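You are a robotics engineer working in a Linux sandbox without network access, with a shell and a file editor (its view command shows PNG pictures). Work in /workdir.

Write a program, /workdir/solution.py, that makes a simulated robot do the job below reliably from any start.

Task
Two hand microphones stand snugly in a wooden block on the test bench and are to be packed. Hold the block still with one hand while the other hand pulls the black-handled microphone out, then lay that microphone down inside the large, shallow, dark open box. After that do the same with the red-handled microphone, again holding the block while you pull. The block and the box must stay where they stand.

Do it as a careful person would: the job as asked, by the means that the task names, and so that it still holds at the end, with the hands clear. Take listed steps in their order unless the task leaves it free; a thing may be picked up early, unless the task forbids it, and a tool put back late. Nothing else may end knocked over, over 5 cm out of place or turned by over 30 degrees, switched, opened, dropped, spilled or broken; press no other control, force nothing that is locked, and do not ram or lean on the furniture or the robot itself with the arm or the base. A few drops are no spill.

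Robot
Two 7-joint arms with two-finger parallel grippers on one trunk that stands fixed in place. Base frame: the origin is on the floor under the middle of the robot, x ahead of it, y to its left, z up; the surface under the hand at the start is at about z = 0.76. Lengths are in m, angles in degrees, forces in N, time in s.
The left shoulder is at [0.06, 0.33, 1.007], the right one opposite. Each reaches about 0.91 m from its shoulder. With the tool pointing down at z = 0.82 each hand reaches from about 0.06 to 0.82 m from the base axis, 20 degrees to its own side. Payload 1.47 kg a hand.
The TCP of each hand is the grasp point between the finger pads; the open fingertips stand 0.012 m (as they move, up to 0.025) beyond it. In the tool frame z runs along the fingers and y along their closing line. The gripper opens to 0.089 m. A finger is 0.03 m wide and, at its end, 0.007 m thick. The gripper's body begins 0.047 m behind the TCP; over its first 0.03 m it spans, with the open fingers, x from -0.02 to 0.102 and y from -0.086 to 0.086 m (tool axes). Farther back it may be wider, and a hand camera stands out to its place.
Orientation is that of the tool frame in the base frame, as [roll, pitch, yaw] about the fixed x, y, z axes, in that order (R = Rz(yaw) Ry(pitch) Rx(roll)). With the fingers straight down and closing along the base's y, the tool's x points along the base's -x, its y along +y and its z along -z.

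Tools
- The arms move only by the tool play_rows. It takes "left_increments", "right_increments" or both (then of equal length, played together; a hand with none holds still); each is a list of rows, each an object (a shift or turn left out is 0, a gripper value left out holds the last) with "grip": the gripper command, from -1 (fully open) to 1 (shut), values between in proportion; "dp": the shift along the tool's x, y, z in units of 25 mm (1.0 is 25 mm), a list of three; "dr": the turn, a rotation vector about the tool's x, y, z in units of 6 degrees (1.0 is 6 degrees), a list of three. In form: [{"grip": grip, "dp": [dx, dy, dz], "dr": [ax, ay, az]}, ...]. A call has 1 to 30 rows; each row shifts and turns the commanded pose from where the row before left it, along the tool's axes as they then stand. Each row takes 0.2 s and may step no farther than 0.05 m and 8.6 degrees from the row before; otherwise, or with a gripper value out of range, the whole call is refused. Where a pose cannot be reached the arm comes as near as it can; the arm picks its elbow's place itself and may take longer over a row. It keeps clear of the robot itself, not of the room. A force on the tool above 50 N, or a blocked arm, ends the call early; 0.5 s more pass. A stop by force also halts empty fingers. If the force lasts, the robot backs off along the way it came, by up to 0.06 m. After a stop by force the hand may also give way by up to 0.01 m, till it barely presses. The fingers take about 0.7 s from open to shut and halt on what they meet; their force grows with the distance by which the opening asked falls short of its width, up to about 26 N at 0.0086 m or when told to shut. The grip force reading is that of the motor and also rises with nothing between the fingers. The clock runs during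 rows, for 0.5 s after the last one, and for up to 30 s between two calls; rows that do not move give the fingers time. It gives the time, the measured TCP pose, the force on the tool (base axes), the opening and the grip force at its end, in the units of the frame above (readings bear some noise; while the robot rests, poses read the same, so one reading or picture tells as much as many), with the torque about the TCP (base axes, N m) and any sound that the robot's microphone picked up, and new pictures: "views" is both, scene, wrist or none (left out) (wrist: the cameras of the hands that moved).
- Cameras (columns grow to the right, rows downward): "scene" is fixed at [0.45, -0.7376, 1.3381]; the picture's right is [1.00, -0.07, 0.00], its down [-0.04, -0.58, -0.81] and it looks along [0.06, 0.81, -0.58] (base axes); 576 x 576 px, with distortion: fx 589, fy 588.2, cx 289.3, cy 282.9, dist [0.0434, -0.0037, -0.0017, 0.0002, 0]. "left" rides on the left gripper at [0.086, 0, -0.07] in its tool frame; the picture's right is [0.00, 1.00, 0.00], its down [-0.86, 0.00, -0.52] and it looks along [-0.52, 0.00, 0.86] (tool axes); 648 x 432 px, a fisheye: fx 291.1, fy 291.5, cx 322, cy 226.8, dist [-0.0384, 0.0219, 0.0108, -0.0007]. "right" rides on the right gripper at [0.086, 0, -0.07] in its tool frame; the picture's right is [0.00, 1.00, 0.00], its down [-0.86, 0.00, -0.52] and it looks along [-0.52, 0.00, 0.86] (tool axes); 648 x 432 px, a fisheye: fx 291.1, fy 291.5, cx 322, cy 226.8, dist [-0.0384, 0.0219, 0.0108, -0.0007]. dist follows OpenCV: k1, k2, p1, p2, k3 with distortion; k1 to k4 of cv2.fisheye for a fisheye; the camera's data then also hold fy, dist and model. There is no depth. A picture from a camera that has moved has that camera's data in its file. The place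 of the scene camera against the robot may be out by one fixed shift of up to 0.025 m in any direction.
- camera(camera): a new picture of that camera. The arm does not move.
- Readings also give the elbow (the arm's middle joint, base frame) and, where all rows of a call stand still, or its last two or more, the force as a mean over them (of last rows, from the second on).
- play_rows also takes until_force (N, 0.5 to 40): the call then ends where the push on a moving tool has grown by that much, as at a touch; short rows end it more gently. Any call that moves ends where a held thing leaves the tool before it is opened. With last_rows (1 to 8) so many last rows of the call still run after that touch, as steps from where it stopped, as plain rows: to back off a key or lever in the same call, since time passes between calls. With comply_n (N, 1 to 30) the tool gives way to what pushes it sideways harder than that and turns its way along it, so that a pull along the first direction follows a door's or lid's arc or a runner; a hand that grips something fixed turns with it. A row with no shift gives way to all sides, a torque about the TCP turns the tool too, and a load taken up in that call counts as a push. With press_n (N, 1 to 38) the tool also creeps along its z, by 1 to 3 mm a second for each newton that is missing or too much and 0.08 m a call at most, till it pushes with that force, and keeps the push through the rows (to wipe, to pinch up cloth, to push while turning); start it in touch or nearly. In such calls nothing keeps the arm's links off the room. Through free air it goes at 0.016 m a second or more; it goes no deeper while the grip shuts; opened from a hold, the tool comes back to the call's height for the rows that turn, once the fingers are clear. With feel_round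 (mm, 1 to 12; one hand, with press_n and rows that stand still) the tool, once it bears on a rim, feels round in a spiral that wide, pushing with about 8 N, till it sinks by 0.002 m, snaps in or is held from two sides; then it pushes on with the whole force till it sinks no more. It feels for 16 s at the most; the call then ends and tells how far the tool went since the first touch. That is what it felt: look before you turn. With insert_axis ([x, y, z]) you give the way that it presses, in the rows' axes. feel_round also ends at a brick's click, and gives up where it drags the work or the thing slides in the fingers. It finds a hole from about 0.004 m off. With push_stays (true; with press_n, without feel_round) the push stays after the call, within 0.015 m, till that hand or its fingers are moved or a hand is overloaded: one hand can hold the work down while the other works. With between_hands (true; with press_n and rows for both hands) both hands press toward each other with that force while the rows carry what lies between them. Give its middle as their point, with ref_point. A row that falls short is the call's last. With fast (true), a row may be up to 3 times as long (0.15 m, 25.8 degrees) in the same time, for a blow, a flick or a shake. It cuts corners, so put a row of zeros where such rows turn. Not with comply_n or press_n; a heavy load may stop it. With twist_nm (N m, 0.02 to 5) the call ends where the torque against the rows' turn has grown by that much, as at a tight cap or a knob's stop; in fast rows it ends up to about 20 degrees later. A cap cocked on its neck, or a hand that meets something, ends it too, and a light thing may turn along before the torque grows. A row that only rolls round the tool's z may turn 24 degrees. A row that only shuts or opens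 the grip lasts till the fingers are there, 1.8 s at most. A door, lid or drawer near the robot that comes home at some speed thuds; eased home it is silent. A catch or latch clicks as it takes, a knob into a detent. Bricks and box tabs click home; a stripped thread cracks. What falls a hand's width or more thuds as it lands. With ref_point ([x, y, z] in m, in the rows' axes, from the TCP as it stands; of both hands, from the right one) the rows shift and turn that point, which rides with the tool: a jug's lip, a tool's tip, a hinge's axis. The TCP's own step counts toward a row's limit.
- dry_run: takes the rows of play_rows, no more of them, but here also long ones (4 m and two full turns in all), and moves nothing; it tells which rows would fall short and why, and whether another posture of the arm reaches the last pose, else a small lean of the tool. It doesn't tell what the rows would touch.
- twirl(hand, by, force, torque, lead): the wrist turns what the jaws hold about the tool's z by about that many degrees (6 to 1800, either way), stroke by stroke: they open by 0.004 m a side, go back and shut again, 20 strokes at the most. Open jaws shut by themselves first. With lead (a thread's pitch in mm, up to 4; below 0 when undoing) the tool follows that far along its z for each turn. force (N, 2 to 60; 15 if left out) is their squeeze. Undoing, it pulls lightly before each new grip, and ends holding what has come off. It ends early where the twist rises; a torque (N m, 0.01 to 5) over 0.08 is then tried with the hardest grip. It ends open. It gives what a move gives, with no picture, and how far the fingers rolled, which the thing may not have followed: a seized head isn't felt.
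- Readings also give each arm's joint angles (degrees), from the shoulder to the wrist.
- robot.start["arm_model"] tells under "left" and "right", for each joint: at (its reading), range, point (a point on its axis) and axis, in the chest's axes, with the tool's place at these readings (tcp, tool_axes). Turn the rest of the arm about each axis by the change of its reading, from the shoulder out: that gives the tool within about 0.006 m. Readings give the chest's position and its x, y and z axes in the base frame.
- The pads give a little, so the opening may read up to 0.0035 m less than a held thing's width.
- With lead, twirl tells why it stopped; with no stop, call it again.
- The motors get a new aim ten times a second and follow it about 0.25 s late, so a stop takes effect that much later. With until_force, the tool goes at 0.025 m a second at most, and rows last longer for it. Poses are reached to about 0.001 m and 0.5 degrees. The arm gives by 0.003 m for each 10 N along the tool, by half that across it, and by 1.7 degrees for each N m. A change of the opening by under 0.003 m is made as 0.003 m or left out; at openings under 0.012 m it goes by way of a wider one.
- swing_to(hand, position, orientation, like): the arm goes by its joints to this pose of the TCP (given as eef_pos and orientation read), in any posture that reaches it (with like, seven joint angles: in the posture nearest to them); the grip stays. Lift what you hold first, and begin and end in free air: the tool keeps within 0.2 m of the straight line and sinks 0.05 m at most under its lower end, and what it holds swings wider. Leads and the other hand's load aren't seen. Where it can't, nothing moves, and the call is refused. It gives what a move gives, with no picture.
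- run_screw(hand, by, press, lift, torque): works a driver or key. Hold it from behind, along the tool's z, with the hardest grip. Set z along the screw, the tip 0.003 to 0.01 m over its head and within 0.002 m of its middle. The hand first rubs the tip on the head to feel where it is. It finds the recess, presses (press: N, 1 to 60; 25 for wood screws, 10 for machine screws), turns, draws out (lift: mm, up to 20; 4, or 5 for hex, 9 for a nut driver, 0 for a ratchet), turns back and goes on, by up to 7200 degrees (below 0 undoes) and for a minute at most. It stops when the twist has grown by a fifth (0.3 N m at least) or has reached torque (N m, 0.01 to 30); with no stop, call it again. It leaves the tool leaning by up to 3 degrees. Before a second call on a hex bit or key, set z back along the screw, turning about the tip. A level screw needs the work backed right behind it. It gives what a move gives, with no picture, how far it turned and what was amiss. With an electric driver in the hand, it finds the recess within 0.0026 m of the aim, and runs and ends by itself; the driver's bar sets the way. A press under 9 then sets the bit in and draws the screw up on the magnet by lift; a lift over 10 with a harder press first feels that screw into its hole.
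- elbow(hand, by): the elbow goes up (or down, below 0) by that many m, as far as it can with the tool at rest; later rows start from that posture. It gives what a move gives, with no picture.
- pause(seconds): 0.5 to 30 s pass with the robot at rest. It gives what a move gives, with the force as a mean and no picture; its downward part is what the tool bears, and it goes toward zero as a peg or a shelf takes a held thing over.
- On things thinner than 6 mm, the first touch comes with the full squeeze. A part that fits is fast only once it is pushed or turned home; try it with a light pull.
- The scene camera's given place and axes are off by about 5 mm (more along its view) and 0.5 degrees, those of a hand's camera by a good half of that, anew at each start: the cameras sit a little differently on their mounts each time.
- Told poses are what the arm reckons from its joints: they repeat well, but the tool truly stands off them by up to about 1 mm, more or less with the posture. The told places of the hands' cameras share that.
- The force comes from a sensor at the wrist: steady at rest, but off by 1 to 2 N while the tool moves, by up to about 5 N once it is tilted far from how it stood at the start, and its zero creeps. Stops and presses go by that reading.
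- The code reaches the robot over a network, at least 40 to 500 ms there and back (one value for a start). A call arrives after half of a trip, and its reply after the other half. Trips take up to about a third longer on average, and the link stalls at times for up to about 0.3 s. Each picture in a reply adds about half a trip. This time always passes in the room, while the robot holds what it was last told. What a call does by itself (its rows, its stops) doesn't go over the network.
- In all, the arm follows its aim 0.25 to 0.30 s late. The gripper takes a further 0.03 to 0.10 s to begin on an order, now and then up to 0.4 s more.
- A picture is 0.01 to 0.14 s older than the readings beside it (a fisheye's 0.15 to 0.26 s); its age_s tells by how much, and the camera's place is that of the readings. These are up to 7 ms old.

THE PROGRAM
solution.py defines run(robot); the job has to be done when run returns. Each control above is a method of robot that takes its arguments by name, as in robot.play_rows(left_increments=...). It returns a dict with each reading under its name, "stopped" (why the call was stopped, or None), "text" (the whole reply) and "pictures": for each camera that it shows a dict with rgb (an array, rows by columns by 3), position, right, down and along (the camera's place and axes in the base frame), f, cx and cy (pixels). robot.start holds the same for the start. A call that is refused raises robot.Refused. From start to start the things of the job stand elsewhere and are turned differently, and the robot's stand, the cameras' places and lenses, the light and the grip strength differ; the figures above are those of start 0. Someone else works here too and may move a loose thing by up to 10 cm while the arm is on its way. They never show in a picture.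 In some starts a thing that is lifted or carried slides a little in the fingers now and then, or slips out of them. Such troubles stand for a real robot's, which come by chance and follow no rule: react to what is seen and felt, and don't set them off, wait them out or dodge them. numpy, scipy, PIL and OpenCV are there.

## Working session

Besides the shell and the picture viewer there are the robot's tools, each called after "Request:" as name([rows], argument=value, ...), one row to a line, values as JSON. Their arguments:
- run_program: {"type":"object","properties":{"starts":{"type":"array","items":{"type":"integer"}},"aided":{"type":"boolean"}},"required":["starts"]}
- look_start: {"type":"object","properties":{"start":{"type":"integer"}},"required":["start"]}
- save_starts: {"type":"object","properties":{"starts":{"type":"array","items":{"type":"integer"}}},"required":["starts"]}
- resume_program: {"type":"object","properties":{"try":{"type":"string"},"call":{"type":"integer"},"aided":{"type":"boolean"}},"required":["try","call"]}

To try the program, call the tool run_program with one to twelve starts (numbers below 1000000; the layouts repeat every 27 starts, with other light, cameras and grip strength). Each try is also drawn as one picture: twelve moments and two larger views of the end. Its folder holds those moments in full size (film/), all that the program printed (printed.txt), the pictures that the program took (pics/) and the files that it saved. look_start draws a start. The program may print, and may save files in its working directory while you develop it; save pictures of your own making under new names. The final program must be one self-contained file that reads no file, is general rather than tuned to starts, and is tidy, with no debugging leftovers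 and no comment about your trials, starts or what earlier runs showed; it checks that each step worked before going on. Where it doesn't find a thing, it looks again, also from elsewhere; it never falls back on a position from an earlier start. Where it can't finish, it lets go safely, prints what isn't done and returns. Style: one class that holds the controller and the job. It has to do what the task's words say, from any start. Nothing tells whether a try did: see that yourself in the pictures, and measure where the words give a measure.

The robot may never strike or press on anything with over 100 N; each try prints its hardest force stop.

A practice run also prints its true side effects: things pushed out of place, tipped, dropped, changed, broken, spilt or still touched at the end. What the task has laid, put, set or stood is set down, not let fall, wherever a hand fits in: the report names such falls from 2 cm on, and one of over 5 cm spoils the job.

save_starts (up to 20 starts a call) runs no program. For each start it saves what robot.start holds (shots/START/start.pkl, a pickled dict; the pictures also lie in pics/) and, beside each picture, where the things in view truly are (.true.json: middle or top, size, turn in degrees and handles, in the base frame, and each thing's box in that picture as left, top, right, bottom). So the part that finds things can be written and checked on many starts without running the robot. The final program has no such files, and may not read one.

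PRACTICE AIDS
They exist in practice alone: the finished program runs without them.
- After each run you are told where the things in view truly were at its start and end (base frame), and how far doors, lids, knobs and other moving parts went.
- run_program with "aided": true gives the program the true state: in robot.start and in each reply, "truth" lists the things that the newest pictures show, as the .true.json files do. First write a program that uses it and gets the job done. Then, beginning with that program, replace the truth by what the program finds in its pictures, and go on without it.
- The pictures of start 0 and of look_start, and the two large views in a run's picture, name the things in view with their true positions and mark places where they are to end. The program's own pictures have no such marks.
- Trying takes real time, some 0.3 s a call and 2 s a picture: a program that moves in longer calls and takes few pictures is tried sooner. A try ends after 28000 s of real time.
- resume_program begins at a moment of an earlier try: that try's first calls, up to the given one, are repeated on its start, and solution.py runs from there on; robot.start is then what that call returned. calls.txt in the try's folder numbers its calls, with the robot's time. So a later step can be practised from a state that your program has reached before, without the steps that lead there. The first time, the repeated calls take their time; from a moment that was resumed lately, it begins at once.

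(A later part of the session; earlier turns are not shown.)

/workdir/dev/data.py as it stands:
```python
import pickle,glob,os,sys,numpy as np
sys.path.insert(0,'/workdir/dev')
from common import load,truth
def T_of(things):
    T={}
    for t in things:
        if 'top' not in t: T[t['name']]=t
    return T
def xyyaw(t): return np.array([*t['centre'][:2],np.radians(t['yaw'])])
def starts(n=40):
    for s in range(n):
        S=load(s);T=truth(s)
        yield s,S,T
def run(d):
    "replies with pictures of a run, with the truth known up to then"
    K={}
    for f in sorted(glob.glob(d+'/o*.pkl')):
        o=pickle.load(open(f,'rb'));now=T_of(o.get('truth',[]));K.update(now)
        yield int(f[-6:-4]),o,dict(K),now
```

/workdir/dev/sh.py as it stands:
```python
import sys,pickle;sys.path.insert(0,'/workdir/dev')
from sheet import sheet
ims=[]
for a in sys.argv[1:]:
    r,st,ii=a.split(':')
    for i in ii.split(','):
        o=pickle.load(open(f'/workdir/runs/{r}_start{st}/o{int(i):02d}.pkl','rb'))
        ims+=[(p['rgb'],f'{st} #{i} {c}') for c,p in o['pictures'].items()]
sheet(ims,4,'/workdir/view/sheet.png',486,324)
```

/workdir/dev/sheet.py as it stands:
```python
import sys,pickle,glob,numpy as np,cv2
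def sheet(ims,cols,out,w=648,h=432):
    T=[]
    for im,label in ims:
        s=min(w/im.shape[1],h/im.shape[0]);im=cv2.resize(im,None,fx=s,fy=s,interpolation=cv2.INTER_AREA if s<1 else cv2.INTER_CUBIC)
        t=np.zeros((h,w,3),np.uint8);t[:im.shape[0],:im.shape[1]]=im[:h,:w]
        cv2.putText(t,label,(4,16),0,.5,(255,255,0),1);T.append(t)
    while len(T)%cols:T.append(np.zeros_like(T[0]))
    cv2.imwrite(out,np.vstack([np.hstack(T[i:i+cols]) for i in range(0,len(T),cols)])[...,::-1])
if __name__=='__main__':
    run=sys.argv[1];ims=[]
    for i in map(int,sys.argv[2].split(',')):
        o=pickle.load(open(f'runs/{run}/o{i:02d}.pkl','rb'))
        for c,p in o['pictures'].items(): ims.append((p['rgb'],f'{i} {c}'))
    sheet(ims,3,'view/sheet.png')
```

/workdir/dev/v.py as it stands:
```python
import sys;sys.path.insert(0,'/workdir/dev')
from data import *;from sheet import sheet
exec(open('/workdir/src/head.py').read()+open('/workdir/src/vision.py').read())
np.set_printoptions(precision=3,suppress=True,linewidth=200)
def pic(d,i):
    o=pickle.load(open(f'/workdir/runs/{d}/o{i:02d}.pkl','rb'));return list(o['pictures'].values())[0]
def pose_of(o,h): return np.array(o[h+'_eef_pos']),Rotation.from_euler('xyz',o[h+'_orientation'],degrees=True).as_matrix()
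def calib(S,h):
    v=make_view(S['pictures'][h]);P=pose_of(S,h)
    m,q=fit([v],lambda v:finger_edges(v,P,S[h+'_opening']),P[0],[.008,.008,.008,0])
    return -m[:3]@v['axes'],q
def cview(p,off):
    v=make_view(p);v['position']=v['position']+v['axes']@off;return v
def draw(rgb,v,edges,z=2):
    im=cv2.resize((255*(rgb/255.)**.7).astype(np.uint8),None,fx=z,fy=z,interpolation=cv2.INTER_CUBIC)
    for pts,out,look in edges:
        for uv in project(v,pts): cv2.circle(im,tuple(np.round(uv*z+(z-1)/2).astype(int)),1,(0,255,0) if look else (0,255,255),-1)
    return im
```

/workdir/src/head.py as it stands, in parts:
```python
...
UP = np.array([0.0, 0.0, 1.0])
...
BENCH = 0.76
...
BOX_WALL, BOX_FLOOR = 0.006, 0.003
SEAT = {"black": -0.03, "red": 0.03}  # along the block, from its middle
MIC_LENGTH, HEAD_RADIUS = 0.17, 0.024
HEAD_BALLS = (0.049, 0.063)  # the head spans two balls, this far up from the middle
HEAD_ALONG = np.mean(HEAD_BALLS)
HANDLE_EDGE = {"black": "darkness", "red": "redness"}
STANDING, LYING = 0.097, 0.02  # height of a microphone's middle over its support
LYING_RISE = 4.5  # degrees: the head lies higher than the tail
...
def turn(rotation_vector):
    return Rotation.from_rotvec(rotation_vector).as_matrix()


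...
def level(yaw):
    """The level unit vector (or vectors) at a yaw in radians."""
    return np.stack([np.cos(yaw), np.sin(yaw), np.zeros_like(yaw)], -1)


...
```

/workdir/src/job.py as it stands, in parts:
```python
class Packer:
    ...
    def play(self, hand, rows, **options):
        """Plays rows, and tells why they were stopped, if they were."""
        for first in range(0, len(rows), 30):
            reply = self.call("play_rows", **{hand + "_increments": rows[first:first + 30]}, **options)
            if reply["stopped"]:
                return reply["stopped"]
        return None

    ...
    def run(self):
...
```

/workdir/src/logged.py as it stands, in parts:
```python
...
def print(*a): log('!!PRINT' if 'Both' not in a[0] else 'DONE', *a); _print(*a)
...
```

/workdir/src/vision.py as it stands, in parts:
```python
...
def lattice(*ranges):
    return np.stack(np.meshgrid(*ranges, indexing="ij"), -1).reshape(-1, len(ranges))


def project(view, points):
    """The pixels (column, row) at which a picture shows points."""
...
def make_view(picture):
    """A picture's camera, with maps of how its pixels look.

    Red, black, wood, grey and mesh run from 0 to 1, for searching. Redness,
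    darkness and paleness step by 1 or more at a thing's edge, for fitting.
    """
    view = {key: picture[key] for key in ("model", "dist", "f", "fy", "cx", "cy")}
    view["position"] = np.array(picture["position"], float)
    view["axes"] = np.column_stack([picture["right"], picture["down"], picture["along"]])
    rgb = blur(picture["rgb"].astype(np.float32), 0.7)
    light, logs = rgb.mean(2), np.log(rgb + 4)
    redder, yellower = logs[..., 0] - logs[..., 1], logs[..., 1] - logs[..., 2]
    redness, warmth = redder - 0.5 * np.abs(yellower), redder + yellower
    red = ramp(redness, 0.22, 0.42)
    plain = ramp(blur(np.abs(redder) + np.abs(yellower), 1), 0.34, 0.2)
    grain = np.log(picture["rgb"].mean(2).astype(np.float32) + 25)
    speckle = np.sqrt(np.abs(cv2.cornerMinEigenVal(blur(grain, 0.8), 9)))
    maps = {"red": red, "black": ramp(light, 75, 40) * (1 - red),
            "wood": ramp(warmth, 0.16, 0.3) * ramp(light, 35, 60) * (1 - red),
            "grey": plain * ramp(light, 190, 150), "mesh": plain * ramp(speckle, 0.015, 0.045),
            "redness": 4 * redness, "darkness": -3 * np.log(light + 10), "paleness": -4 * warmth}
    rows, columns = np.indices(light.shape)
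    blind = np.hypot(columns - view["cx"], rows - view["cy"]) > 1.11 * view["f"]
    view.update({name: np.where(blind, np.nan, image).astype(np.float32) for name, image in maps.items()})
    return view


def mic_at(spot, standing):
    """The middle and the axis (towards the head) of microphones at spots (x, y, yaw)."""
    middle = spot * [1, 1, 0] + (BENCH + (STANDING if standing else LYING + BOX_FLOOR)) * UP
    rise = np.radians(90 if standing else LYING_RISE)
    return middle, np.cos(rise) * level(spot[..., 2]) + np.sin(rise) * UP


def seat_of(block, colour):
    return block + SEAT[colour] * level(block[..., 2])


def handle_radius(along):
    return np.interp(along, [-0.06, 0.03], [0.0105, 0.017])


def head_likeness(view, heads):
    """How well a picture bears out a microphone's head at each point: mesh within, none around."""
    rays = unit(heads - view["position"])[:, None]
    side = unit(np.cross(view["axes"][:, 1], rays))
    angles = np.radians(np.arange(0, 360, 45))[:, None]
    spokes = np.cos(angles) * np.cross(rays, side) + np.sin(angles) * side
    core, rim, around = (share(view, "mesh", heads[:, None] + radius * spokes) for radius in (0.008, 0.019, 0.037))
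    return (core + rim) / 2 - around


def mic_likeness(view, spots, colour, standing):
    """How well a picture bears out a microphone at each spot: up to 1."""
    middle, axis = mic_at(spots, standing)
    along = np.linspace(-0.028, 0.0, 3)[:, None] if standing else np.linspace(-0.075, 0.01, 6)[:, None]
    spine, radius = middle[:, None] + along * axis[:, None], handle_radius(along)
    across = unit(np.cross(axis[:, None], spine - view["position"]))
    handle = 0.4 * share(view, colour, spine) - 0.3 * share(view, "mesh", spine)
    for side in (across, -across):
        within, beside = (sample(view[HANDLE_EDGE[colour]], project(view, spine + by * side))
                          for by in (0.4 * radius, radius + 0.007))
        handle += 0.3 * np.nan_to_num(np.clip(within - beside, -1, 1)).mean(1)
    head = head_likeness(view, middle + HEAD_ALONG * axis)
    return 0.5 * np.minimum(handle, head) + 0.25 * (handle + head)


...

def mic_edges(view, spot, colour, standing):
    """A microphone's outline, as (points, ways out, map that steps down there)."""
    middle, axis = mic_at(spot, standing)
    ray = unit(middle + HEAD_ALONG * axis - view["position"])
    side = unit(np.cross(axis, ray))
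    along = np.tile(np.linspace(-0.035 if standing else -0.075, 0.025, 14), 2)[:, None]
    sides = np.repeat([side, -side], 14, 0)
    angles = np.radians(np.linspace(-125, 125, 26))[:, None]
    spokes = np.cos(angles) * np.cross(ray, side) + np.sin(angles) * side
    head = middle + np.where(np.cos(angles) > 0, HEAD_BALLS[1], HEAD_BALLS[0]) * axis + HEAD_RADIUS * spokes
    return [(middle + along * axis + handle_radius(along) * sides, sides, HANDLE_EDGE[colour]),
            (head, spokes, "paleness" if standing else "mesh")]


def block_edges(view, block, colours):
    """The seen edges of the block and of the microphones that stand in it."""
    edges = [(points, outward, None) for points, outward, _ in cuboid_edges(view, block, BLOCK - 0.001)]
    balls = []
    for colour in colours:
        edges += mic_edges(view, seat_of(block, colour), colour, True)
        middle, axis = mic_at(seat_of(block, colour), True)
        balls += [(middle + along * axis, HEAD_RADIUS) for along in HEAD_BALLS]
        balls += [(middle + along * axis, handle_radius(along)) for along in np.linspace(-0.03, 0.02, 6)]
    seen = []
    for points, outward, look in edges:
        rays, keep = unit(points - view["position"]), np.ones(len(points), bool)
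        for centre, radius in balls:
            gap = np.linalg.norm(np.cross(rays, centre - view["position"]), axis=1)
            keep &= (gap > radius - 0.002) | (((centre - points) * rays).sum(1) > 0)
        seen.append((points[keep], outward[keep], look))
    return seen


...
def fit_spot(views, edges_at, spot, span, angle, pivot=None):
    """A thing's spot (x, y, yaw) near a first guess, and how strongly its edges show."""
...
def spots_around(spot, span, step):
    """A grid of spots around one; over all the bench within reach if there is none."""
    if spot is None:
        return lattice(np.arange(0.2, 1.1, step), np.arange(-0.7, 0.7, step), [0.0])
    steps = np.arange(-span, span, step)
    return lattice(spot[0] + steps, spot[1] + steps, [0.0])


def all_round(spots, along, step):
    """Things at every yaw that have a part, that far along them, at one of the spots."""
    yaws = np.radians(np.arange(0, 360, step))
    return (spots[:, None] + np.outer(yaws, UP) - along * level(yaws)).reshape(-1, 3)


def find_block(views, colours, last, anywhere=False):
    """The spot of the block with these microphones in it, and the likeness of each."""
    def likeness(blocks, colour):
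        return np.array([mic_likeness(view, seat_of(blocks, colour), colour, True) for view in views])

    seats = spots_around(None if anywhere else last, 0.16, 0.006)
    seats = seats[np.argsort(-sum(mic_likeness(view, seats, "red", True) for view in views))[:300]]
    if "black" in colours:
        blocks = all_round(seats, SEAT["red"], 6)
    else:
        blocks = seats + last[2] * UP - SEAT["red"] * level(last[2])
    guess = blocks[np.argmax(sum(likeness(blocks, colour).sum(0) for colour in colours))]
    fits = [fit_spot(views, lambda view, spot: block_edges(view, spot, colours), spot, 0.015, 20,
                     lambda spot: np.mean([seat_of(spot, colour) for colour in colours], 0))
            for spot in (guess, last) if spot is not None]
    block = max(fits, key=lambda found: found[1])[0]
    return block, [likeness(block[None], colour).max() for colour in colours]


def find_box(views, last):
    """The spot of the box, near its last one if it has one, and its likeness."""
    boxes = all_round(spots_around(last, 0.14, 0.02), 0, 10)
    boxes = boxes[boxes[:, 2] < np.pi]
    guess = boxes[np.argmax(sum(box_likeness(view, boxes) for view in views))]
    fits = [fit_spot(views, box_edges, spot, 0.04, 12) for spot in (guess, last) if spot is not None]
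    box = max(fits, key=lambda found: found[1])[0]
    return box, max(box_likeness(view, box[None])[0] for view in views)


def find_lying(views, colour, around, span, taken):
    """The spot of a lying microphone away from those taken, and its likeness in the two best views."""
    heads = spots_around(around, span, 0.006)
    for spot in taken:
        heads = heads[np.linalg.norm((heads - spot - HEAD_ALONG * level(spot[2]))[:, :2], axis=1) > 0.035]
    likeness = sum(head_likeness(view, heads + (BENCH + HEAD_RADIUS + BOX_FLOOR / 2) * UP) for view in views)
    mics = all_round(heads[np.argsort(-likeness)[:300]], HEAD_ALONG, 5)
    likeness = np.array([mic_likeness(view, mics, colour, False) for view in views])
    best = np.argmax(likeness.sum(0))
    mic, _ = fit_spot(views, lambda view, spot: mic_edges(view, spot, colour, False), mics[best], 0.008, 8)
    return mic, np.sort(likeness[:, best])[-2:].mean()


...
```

```bash
cd /workdir; grep -vE "^    #" runs/011_start133/log.txt | sed -E 's/ +/ /g; s/play_rows //' | awk '/lay\/rise/{f=1} f' | cut -c1-200 | head -75 | sed -E 's/F=\[[^]]*\] //'; python3 dev/sh.py 011:133:5,12,13,14
```

```text
t=64.4 lay/rise/move left p=[0.4352, -0.2158, 1.0194] w=0.0883 q=[42.3, 22.7, 18.3, 86.3, -15.9, 53.1, -155.8] 
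t=67.8 swing_to pull/get_ready/swing left p=[0.7637, 0.1727, 1.04] w=0.0883 q=[27.9, 25.2, -26.8, 95.2, 94.5, 42.0, -104.0] 
t=70.8 swing_to pull/get_ready/swing right p=[0.7408, -0.0187, 1.0408] w=0.0888 q=[79.7, 77.3, -96.2, 97.5, 134.7, 60.7, -69.1] 
 picture 10 pull/check_block/look left
 picture 11 pull/check_block/look right
 SEE find_block ['red'] 2 [0.8557 0.1072 4.9611] like 0.90 err 1.2 mm -0.8 deg cpu 0.5 
t=73.6 pull/hold_block/move right p=[0.7682, 0.0055, 0.897] w=0.0888 q=[75.4, 88.6, -85.1, 89.1, 149.9, 49.8, -74.7] 
 picture 12 pull/hold_block/check_block/look left
 picture 13 pull/hold_block/check_block/look right
 SEE find_block ['red'] 2 [0.8559 0.1073 4.971 ] like 0.78 err 1.3 mm -0.2 deg cpu 0.4 
t=76.3 pull/hold_block/grip right p=[0.7682, 0.0055, 0.8974] w=0.0 q=[75.4, 88.6, -85.1, 89.1, 149.8, 49.8, -74.6] 
t=78.5 pull/hold_block/move right p=[0.8295, 0.0473, 0.8548] w=0.0 q=[58.6, 94.4, -83.9, 58.0, 148.4, 37.2, -68.0] 
t=80.6 pull/hold_block/touch right p=[0.8291, 0.0476, 0.8432] w=0.0 q=[58.2, 95.2, -83.1, 57.1, 149.8, 36.1, -69.5] stopped in row 7 (right hand): the force on the tool changed by a
t=82.8 pull/hold_block right p=[0.8289, 0.0474, 0.843] w=0.0 q=[58.2, 95.1, -82.8, 57.1, 150.8, 35.8, -70.3] 
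t=84.9 pull/move left p=[0.8122, 0.1313, 0.9017] w=0.0883 q=[23.4, 46.5, -20.1, 81.9, 109.3, 41.2, -115.8] 
 picture 14 pull/check_block/look left
 SEE find_block ['red'] 1 [0.8534 0.1054 4.978 ] like 0.84 err 2.6 mm 0.2 deg cpu 0.2 
t=86.5 pull/grip left p=[0.8118, 0.1315, 0.9004] w=0.0467 q=[23.4, 46.5, -20.1, 82.1, 109.5, 41.2, -116.0] 
t=87.4 pull/move left p=[0.8085, 0.1284, 0.9009] w=0.0467 q=[23.9, 45.8, -19.9, 83.0, 110.3, 40.3, -116.6] 
t=90.9 pull/move left p=[0.848, 0.0906, 0.8744] w=0.0467 q=[24.0, 58.3, -19.2, 66.1, 108.2, 36.6, -109.7] stopped in row 3 (left hand): the force on the tool changed by as much as wa
!!PRINT Trouble: stopped in row 3 (left hand): the force on the tool changed by as much as was asked (hand on the other arm); the commanded pose now lies on the row's line, as far along as the tool go
!!RECOVER
t=92.5 pause _run_code/recover/recover right p=[0.8299, 0.0462, 0.8432] w=0.0 q=[58.0, 95.2, -82.8, 56.8, 150.8, 35.6, -70.3] 
t=93.6 recover/recover/withdraw/grip left p=[0.8472, 0.0899, 0.8745] w=0.0656 q=[24.1, 58.1, -19.1, 66.4, 108.4, 36.5, -109.9] 
t=95.2 recover/recover/withdraw/move left p=[0.7958, 0.1407, 0.9087] w=0.0656 q=[23.1, 42.1, -19.2, 87.4, 109.4, 40.4, -118.3] 
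t=96.9 recover/recover/withdraw/rise/move left p=[0.7957, 0.1405, 1.0199] w=0.0656 q=[25.2, 33.1, -21.6, 86.1, 95.0, 39.1, -102.2] 
t=98.0 recover/recover/withdraw/grip left p=[0.7962, 0.1409, 1.0197] w=0.0888 q=[25.1, 33.2, -21.6, 86.0, 95.0, 39.2, -102.3] 
t=99.4 recover/recover/withdraw right p=[0.8285, 0.0472, 0.862] w=0.0 q=[58.9, 92.6, -82.5, 59.0, 146.5, 37.9, -68.3] 
t=101.7 recover/recover/withdraw/move right p=[0.7696, 0.0061, 0.8961] w=0.0 q=[74.4, 85.9, -82.9, 88.3, 148.4, 49.5, -76.8] 
t=103.4 recover/recover/withdraw/rise/move right p=[0.7697, 0.0063, 1.02] w=0.0 q=[74.7, 77.5, -91.2, 87.4, 134.1, 53.6, -67.0] 
t=104.8 recover/recover/withdraw/grip right p=[0.7698, 0.0062, 1.0206] w=0.0888 q=[74.7, 77.5, -91.2, 87.4, 134.2, 53.6, -67.0] 
t=107.0 swing_to recover/recover/look_around/park/station/swing left p=[0.4197, 0.5004, 1.0796] w=0.0888 q=[-18.7, -30.5, -20.7, 135.6, 30.7, 60.5, -80.7] 
t=109.2 swing_to recover/recover/look_around/park/station/swing right p=[0.4196, -0.5001, 1.0805] w=0.0888 q=[63.5, 49.4, -134.5, 130.4, 70.5, 103.8, -109.3] 
 picture 15 recover/recover/look_around/look scene
t=111.7 swing_to recover/recover/look_around/station/swing left p=[0.5499, 0.2805, 1.0799] w=0.0888 q=[-8.1, -20.9, 7.8, 133.3, 37.3, 36.9, -54.1] 
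t=115.3 swing_to recover/recover/look_around/station/swing right p=[0.3002, -0.2992, 1.0799] w=0.0888 q=[-13.6, -85.8, 2.2, 163.6, 24.3, 68.5, -35.1] 
 picture 16 recover/recover/look_around/look left
 picture 17 recover/recover/look_around/look right
t=117.3 swing_to recover/recover/look_around/park/station/swing left p=[0.4196, 0.5009, 1.0803] w=0.0888 q=[-18.4, -30.5, -21.0, 135.4, 30.3, 60.7, -80.3] 
t=119.2 swing_to recover/recover/look_around/park/station/swing right p=[0.42, -0.5002, 1.0795] w=0.0888 q=[-1.4, -35.4, -33.9, 136.3, 19.7, 56.7, -72.0] 
 SEE find_box 3 [ 0.4165 -0.2577 2.3862] like 0.92 err 5.8 mm -2.3 deg cpu 0.7 
 SEE find_block ('red',) 3 [0.855 0.1059 4.9471] like 0.80 err 1.3 mm -1.6 deg cpu 0.9 
 SEE find_lying black 3 [ 0.5425 -0.3208 1.0421] like 0.60 err 136.1 mm -13.3 deg cpu 0.4 
t=123.8 swing_to pick_up/swing_over/swing right p=[0.5497, -0.3081, 1.0402] w=0.0888 q=[23.3, 13.1, -14.9, 88.9, -12.7, 91.3, -50.3] 
t=126.6 pick_up/move right p=[0.5483, -0.3114, 0.8943] w=0.0888 q=[24.4, 18.3, -17.1, 106.3, -11.2, 69.4, -47.0] 
 picture 18 pick_up/look right
 SEE find_lying black 1 [ 0.4818 -0.2398 5.4289] like 0.51 err 36.9 mm -31.9 deg cpu 0.1 
t=132.1 pick_up/move right p=[0.4906, -0.2498, 0.8944] w=0.0888 q=[26.1, 9.3, -24.3, 118.2, 20.7, 68.3, 40.4] 
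 picture 19 pick_up/look right
 SEE find_lying black 1 [ 0.3458 -0.1888 0.2853] like 0.77 err 109.0 mm 33.3 deg cpu 0.1 
t=133.7 pick_up/grip right p=[0.4907, -0.2497, 0.8948] w=0.052 q=[26.1, 9.2, -24.3, 118.3, 20.8, 68.2, 40.7] 
t=137.6 pick_up/move right p=[0.3586, -0.1855, 0.8438] w=0.052 q=[35.7, 0.5, -11.5, 136.5, 3.1, 63.2, 5.7] 
t=141.0 pick_up/move right p=[0.3584, -0.184, 0.7943] w=0.052 q=[35.3, 7.2, -10.9, 138.6, 5.0, 54.5, 4.1] 
t=142.5 pick_up/take/grip right p=[0.3585, -0.184, 0.7942] w=0.0 q=[35.2, 7.6, -10.9, 138.2, 5.3, 55.0, 3.7] 
!!PRINT Trouble: no microphone is in the right hand.
!!RECOVER
t=144.1 pause _run_code/recover/recover right p=[0.3585, -0.184, 0.7942] w=0.0 q=[35.2, 7.6, -10.9, 138.2, 5.3, 55.0, 3.7] 
t=145.6 recover/recover/withdraw right p=[0.359, -0.1844, 0.8237] w=0.0 q=[35.1, 3.4, -10.9, 137.1, 4.0, 60.0, 4.8] 
t=147.0 recover/recover/withdraw/move right p=[0.3858, -0.1763, 0.8987] w=0.0 q=[34.3, 0.3, -10.7, 126.5, 2.9, 73.6, 5.6] 
t=148.7 recover/recover/withdraw/rise/move right p=[0.3854, -0.1761, 1.02] w=0.0 q=[33.6, -5.6, -9.6, 112.5, 1.9, 93.3, 7.3] 
t=150.2 recover/recover/withdraw/grip right p=[0.3855, -0.1759, 1.0201] w=0.0888 q=[33.6, -5.5, -9.7, 112.5, 2.0, 93.4, 7.3] 
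t=152.2 swing_to recover/recover/look_around/park/station/swing right p=[0.4196, -0.5, 1.0803] w=0.0888 q=[23.9, -51.7, -50.7, 136.7, -7.9, 54.6, -49.5] 
 picture 20 recover/recover/look_around/look scene
t=153.9 swing_to recover/recover/look_around/station/swing left p=[0.5499, 0.2806, 1.0801] w=0.0888 q=[-8.2, -20.8, 7.7, 133.0, 37.1, 37.5, -54.0] 
t=155.6 swing_to recover/recover/look_around/station/swing right p=[0.3002, -0.2996, 1.0793] w=0.0888 q=[10.1, -87.6, -8.4, 164.9, 0.0, 63.3, -13.2] 
 picture 21 recover/recover/look_around/look left
 picture 22 recover/recover/look_around/look right
t=158.3 swing_to recover/recover/look_around/park/station/swing left p=[0.4209, 0.499, 1.0802] w=0.0888 q=[-18.2, -30.6, -20.8, 135.6, 30.4, 60.4, -80.0] 
t=160.1 swing_to recover/recover/look_around/park/station/swing right p=[0.4202, -0.4998, 1.08] w=0.0888 q=[31.2, -59.6, -54.0, 136.5, -19.3, 56.3, -40.6] 
 SEE find_box 3 [ 0.4195 -0.2552 2.4127] like 0.93 err 1.9 mm -0.8 deg cpu 0.7 
 SEE find_block ('black', 'red') 3 [0.8544 0.1057 4.9634] like 0.00 err 1.7 mm -0.6 deg cpu 1.3 [0.74]
 SEE find_block ('red',) 3 [0.8553 0.1058 4.9634] like 0.75 err 1.0 mm -0.6 deg cpu 0.9 
 SEE find_lying black 3 [ 0.4501 -0.2176 2.4109] like 0.71 err 3.4 mm -24.9 deg cpu 0.4 
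t=167.1 swing_to pick_up/swing_over/swing right p=[0.4402, -0.2096, 1.0395] w=0.0888 q=[95.2, -40.1, -49.9, 126.9, -50.1, 86.2, -78.9] 
t=169.1 pick_up/move right p=[0.4395, -0.2084, 0.8949] w=0.0888 q=[99.6, -34.7, -67.7, 141.9, -60.4, 64.5, -69.4] 
```

View /workdir/view/sheet.png

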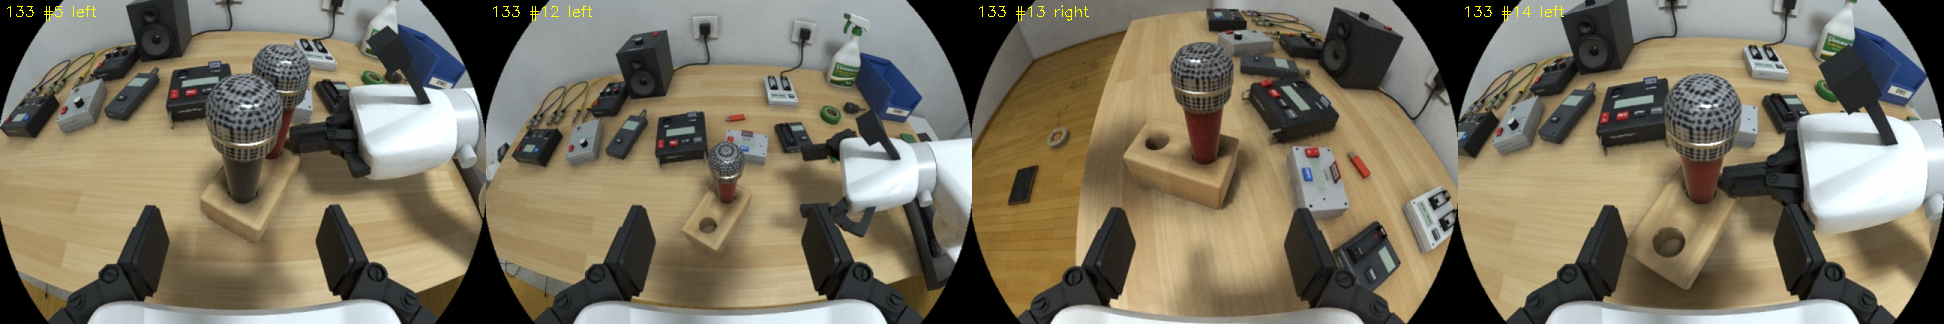

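```bash
cd /workdir; grep -vE "^    #" runs/011_start133/log.txt | sed -E 's/ +/ /g; s/play_rows //; s/F=\[[^]]*\] //' | tail -24 | head -9 | cut -c1-170
python3 - <<'E'
v=open('src/vision.py').read()
a=v.index('def mic_at');b=v.index('def handle_radius')
v=v[:a]+'''def seat_of(block, colour):
    return block + SEAT[colour] * level(block[..., 2])


def standing_mic(seat):
    """The middle and the axis (towards the head) of microphones that stand at seats."""
    return seat * [1, 1, 0] + (BENCH + STANDING) * UP, np.broadcast_to(UP, seat.shape)


def lying_mic(spot):
    """The middle and the axis of microphones (head's x and y, yaw, rise) that have at least one end down."""
    rise = spot[..., 3:]
    axis = np.cos(rise) * level(spot[..., 2]) + np.sin(rise) * UP
    height = np.maximum(HEAD_RADIUS, TAIL_RADIUS + (HEAD_ALONG - TAIL_ALONG) * np.sin(rise))
    return spot[..., :3] * [1, 1, 0] + (BENCH + BOX_FLOOR + height) * UP - HEAD_ALONG * axis, axis


'''+v[b:]
v=v.replace('''def head_likeness(view, heads):
    """How well a picture bears out a microphone's head at each point: mesh within, none around."""
''','''def head_likeness(view, middle, axis):
    """How well a picture bears out the head of each microphone: mesh within, none around."""
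    heads = middle + HEAD_ALONG * axis
''')
v=v.replace('''def mic_likeness(view, spots, colour, standing):
    """How well a picture bears out a microphone at each spot: up to 1."""
    middle, axis = mic_at(spots, standing)
    along = np.linspace(-0.028, 0.0, 3)[:, None] if standing else np.linspace(-0.075, 0.01, 6)[:, None]
''','''def mic_likeness(view, middle, axis, colour, bare):
    """How well a picture bears out each microphone, with its handle bare at these places: up to 1."""
    along = np.array(bare)[:, None]
''').replace("head = head_likeness(view, middle + HEAD_ALONG * axis)","head = head_likeness(view, middle, axis)")
v=v.replace('''def mic_edges(view, spot, colour, standing):
    """A microphone's outline, as (points, ways out, map that steps down there)."""
    middle, axis = mic_at(spot, standing)
''','''def mic_edges(view, middle, axis, colour):
    """A standing microphone's outline, as (points, ways out, map that steps down there)."""
''').replace("-0.035 if standing else -0.075","-0.035").replace('"paleness" if standing else "mesh"','"paleness"')
v=v.replace('''        edges += mic_edges(view, seat_of(block, colour), colour, True)
        middle, axis = mic_at(seat_of(block, colour), True)
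''','''        middle, axis = standing_mic(seat_of(block, colour))
        edges += mic_edges(view, middle, axis, colour)
''')
a=v.index('def find_block');b=v.index('def find_box')
v=v[:a]+'''def find_block(views, colours, last, anywhere=False):
    """The spot of the block with these microphones in it, and the likeness of each."""
    def likeness(seats, colour):
        return np.array([mic_likeness(view, *standing_mic(seats), colour, (-0.028, -0.014, 0)) for view in views])

    seats = spots_around(None if anywhere else last, 0.16, 0.006)
    seats = seats[np.argsort(-likeness(seats, "red").sum(0))[:300]]
    if "black" in colours:
        blocks = all_round(seats, SEAT["red"], 6)
    else:
        blocks = seats + last[2] * UP - SEAT["red"] * level(last[2])
    guess = blocks[np.argmax(sum(likeness(seat_of(blocks, colour), colour).sum(0) for colour in colours))]
    fits = [fit_spot(views, lambda view, spot: block_edges(view, spot, colours), spot, 0.015, 20,
                     lambda spot: np.mean([seat_of(spot, colour) for colour in colours], 0))
            for spot in (guess, last) if spot is not None]
    block = max(fits, key=lambda found: found[1])[0]
    return block, [likeness(spots_around(seat_of(block, colour), 0.009, 0.003), colour).max() for colour in colours]


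'''+v[b:]
a=v.index('def find_lying')
v=v[:a]+'''def find_lying(views, colour, around, span, taken, propped):
    """A microphone that lies flat, or perhaps propped, away from those taken; and its likeness in the best views."""
    def likeness(spots):
        return np.array([mic_likeness(view, *lying_mic(spots), colour, np.linspace(-0.075, 0.01, 6)) for view in views])

    steps = np.arange(-span, span, 0.007)
    rises = np.radians(LYING_RISE + (np.arange(-32, 49, 8) if propped else np.zeros(1)))
    spots = lattice(around[0] + steps, around[1] + steps, [0], rises)
    for middle, axis in taken:
        spots = spots[np.linalg.norm(spots[:, :2] - (middle + HEAD_ALONG * axis)[:2], axis=1) > 0.035]
    heads = sum(head_likeness(view, *lying_mic(spots)) for view in views)
    spots = spots[np.argsort(-heads)[:200 + 100 * len(rises)], None] + lattice([0], [0], np.radians(range(0, 360, 6)), [0])
    spots = spots.reshape(-1, 4)
    best = spots[np.argmax(likeness(spots).sum(0))]
    spread = np.random.default_rng(0).normal(0, [0.005, 0.005, 0.06, 0.08 * propped], (1500, 4))
    for scale in (1, 1, 0.5):
        spots = best + scale * spread
        best = spots[np.argsort(-likeness(spots).sum(0))[:30]].mean(0)
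    return lying_mic(best), np.sort(likeness(best[None])[:, 0])[-2:].mean()


def in_axes_of(spot, points):
    """Points along and across a thing from its middle, and over the bench."""
    return (points - [*spot[:2], BENCH]) @ turn(spot[2] * UP)


def ends_of(middle, axis):
    return middle + np.outer([HEAD_ALONG, TAIL_ALONG], axis)
'''
open('src/vision.py','w').write(v)
h=open('src/head.py').read()
h=h.replace("MIC_LENGTH, HEAD_RADIUS = 0.17, 0.024\n","HEAD_RADIUS, TAIL_RADIUS = 0.024, 0.013\n").replace("HEAD_ALONG = np.mean(HEAD_BALLS)\n","HEAD_ALONG, TAIL_ALONG = np.mean(HEAD_BALLS), -0.085\n")
open('src/head.py','w').write(h)
E
cat > dev/t_lie3.py <<'E'
from v import *
import time
ims=[];rows=[]
def dr(rgb,v,mic):
    im=(255*(rgb/255.)**.7).astype(np.uint8).copy();e=np.round(project(v,ends_of(*mic))).astype(int)
    cv2.line(im,tuple(e[0]),tuple(e[1]),(0,255,0),1);cv2.circle(im,tuple(e[0]),4,(0,255,0),1);return im
for d in sorted(sum([glob.glob(f'/workdir/runs/{r}') for r in sys.argv[1:]],[])):
    R=list(run(d));seen=set()
    for n,(i,o,K,now) in enumerate(R):
        if i and 'scene' in o['pictures'] and 'look_around' in o['who']:
            grp=[r for r in R[n:n+3] if 'look_around' in r[1]['who']];K=grp[-1][2]
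            P=[(c,p) for r in grp for c,p in r[1]['pictures'].items()];V=[cview(p,R[-1][1]['shift'][c]) for c,p in P]
            mid=(xyyaw(K['flat gift box'])+xyyaw(K['microphone block']))/2;taken=[]
            for c in ('red','black'):
                t=K[c+' hand microphone']
                if t['tilt']<10: continue
                key=(c,*np.round(t['centre'],2))
                t0=time.time();mic,q=find_lying(V,c,mid,.4,taken,True);taken=[mic]
                if key in seen: continue
                seen.add(key);e=(mic[0]-t['centre'])*1000
                print(d[-3:],i,c,'err',e.round(),'tilt',round(np.degrees(np.arccos(mic[1][2]))),t['tilt'],'like %.2f'%q,'cpu %.1f'%(time.time()-t0))
                if np.linalg.norm(e)>12: ims.extend((dr(p['rgb'],v,mic),f'{d[-3:]} {i} {c}') for (cam,p),v in zip(P,V))
if ims: sheet(ims[:12],3,'/workdir/view/sheet.png')
E
cd dev; python3 t_lie3.py '010_*' 011_start133
```

```text
!!PRINT Trouble: the left hand fell short of its goal.
!!RECOVER
t=263.0 pause _run_code/recover/recover right p=[0.4196, -0.4996, 1.0798] w=0.0888 q=[-112.3, -46.3, 44.2, 130.7, 68.3, 100.1, -108.1] 
t=263.9 recover/recover/withdraw/grip left p=[0.3805, -0.2773, 0.9881] w=0.0888 q=[27.1, 56.2, 77.3, 70.7, -76.2, 85.9, -128.7] 
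t=264.8 recover/recover/withdraw/move left p=[0.3805, -0.2773, 0.9882] w=0.0888 q=[27.1, 56.2, 77.3, 70.7, -76.2, 85.9, -128.7] 
!!PRINT Trouble: the left hand fell short of its goal.
!!RECOVER
t=266.4 pause _run_code/recover/recover right p=[0.4196, -0.4997, 1.0798] w=0.0888 q=[-112.3, -46.3, 44.2, 130.7, 68.3, 100.1, -108.1] 
t=267.2 recover/recover/withdraw/grip left p=[0.3805, -0.2773, 0.9882] w=0.0888 q=[27.1, 56.2, 77.3, 70.7, -76.2, 85.9, -128.7] 
113 15 red err [ 6. 13.  1.] tilt 86 85 like 0.78 cpu 1.8
113 15 black err [-147.  -62.   -0.] tilt 86 85 like 0.56 cpu 1.6
132 15 red err [ 5. -4.  4.] tilt 86 85 like 0.91 cpu 1.7
132 15 black err [-164.  -21.    0.] tilt 86 85 like 0.61 cpu 1.6
t93 6 black err [ 6. -3. -1.] tilt 62 57 like 0.78 cpu 1.7
t95 6 black err [-1.  8.  1.] tilt 70 74 like 0.70 cpu 1.6
t96 6 black err [ 3. 94. -0.] tilt 86 85 like 0.86 cpu 1.6
t96 11 black err [14. -8. 15.] tilt 102 85 like 0.70 cpu 1.7
t96 16 black err [15. -7. 14.] tilt 101 85 like 0.72 cpu 1.7
t96 21 black err [16. -6. 14.] tilt 100 85 like 0.75 cpu 1.7
t96 26 black err [46. 89.  1.] tilt 84 85 like 0.80 cpu 1.7
t96 31 black err [20. -4. 13.] tilt 99 85 like 0.71 cpu 1.7
t97 6 black err [-9.  6. -1.] tilt 109 112 like 0.63 cpu 1.6
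133 15 black err [101. -96.   0.] tilt 86 86 like 0.61 cpu 1.6
```

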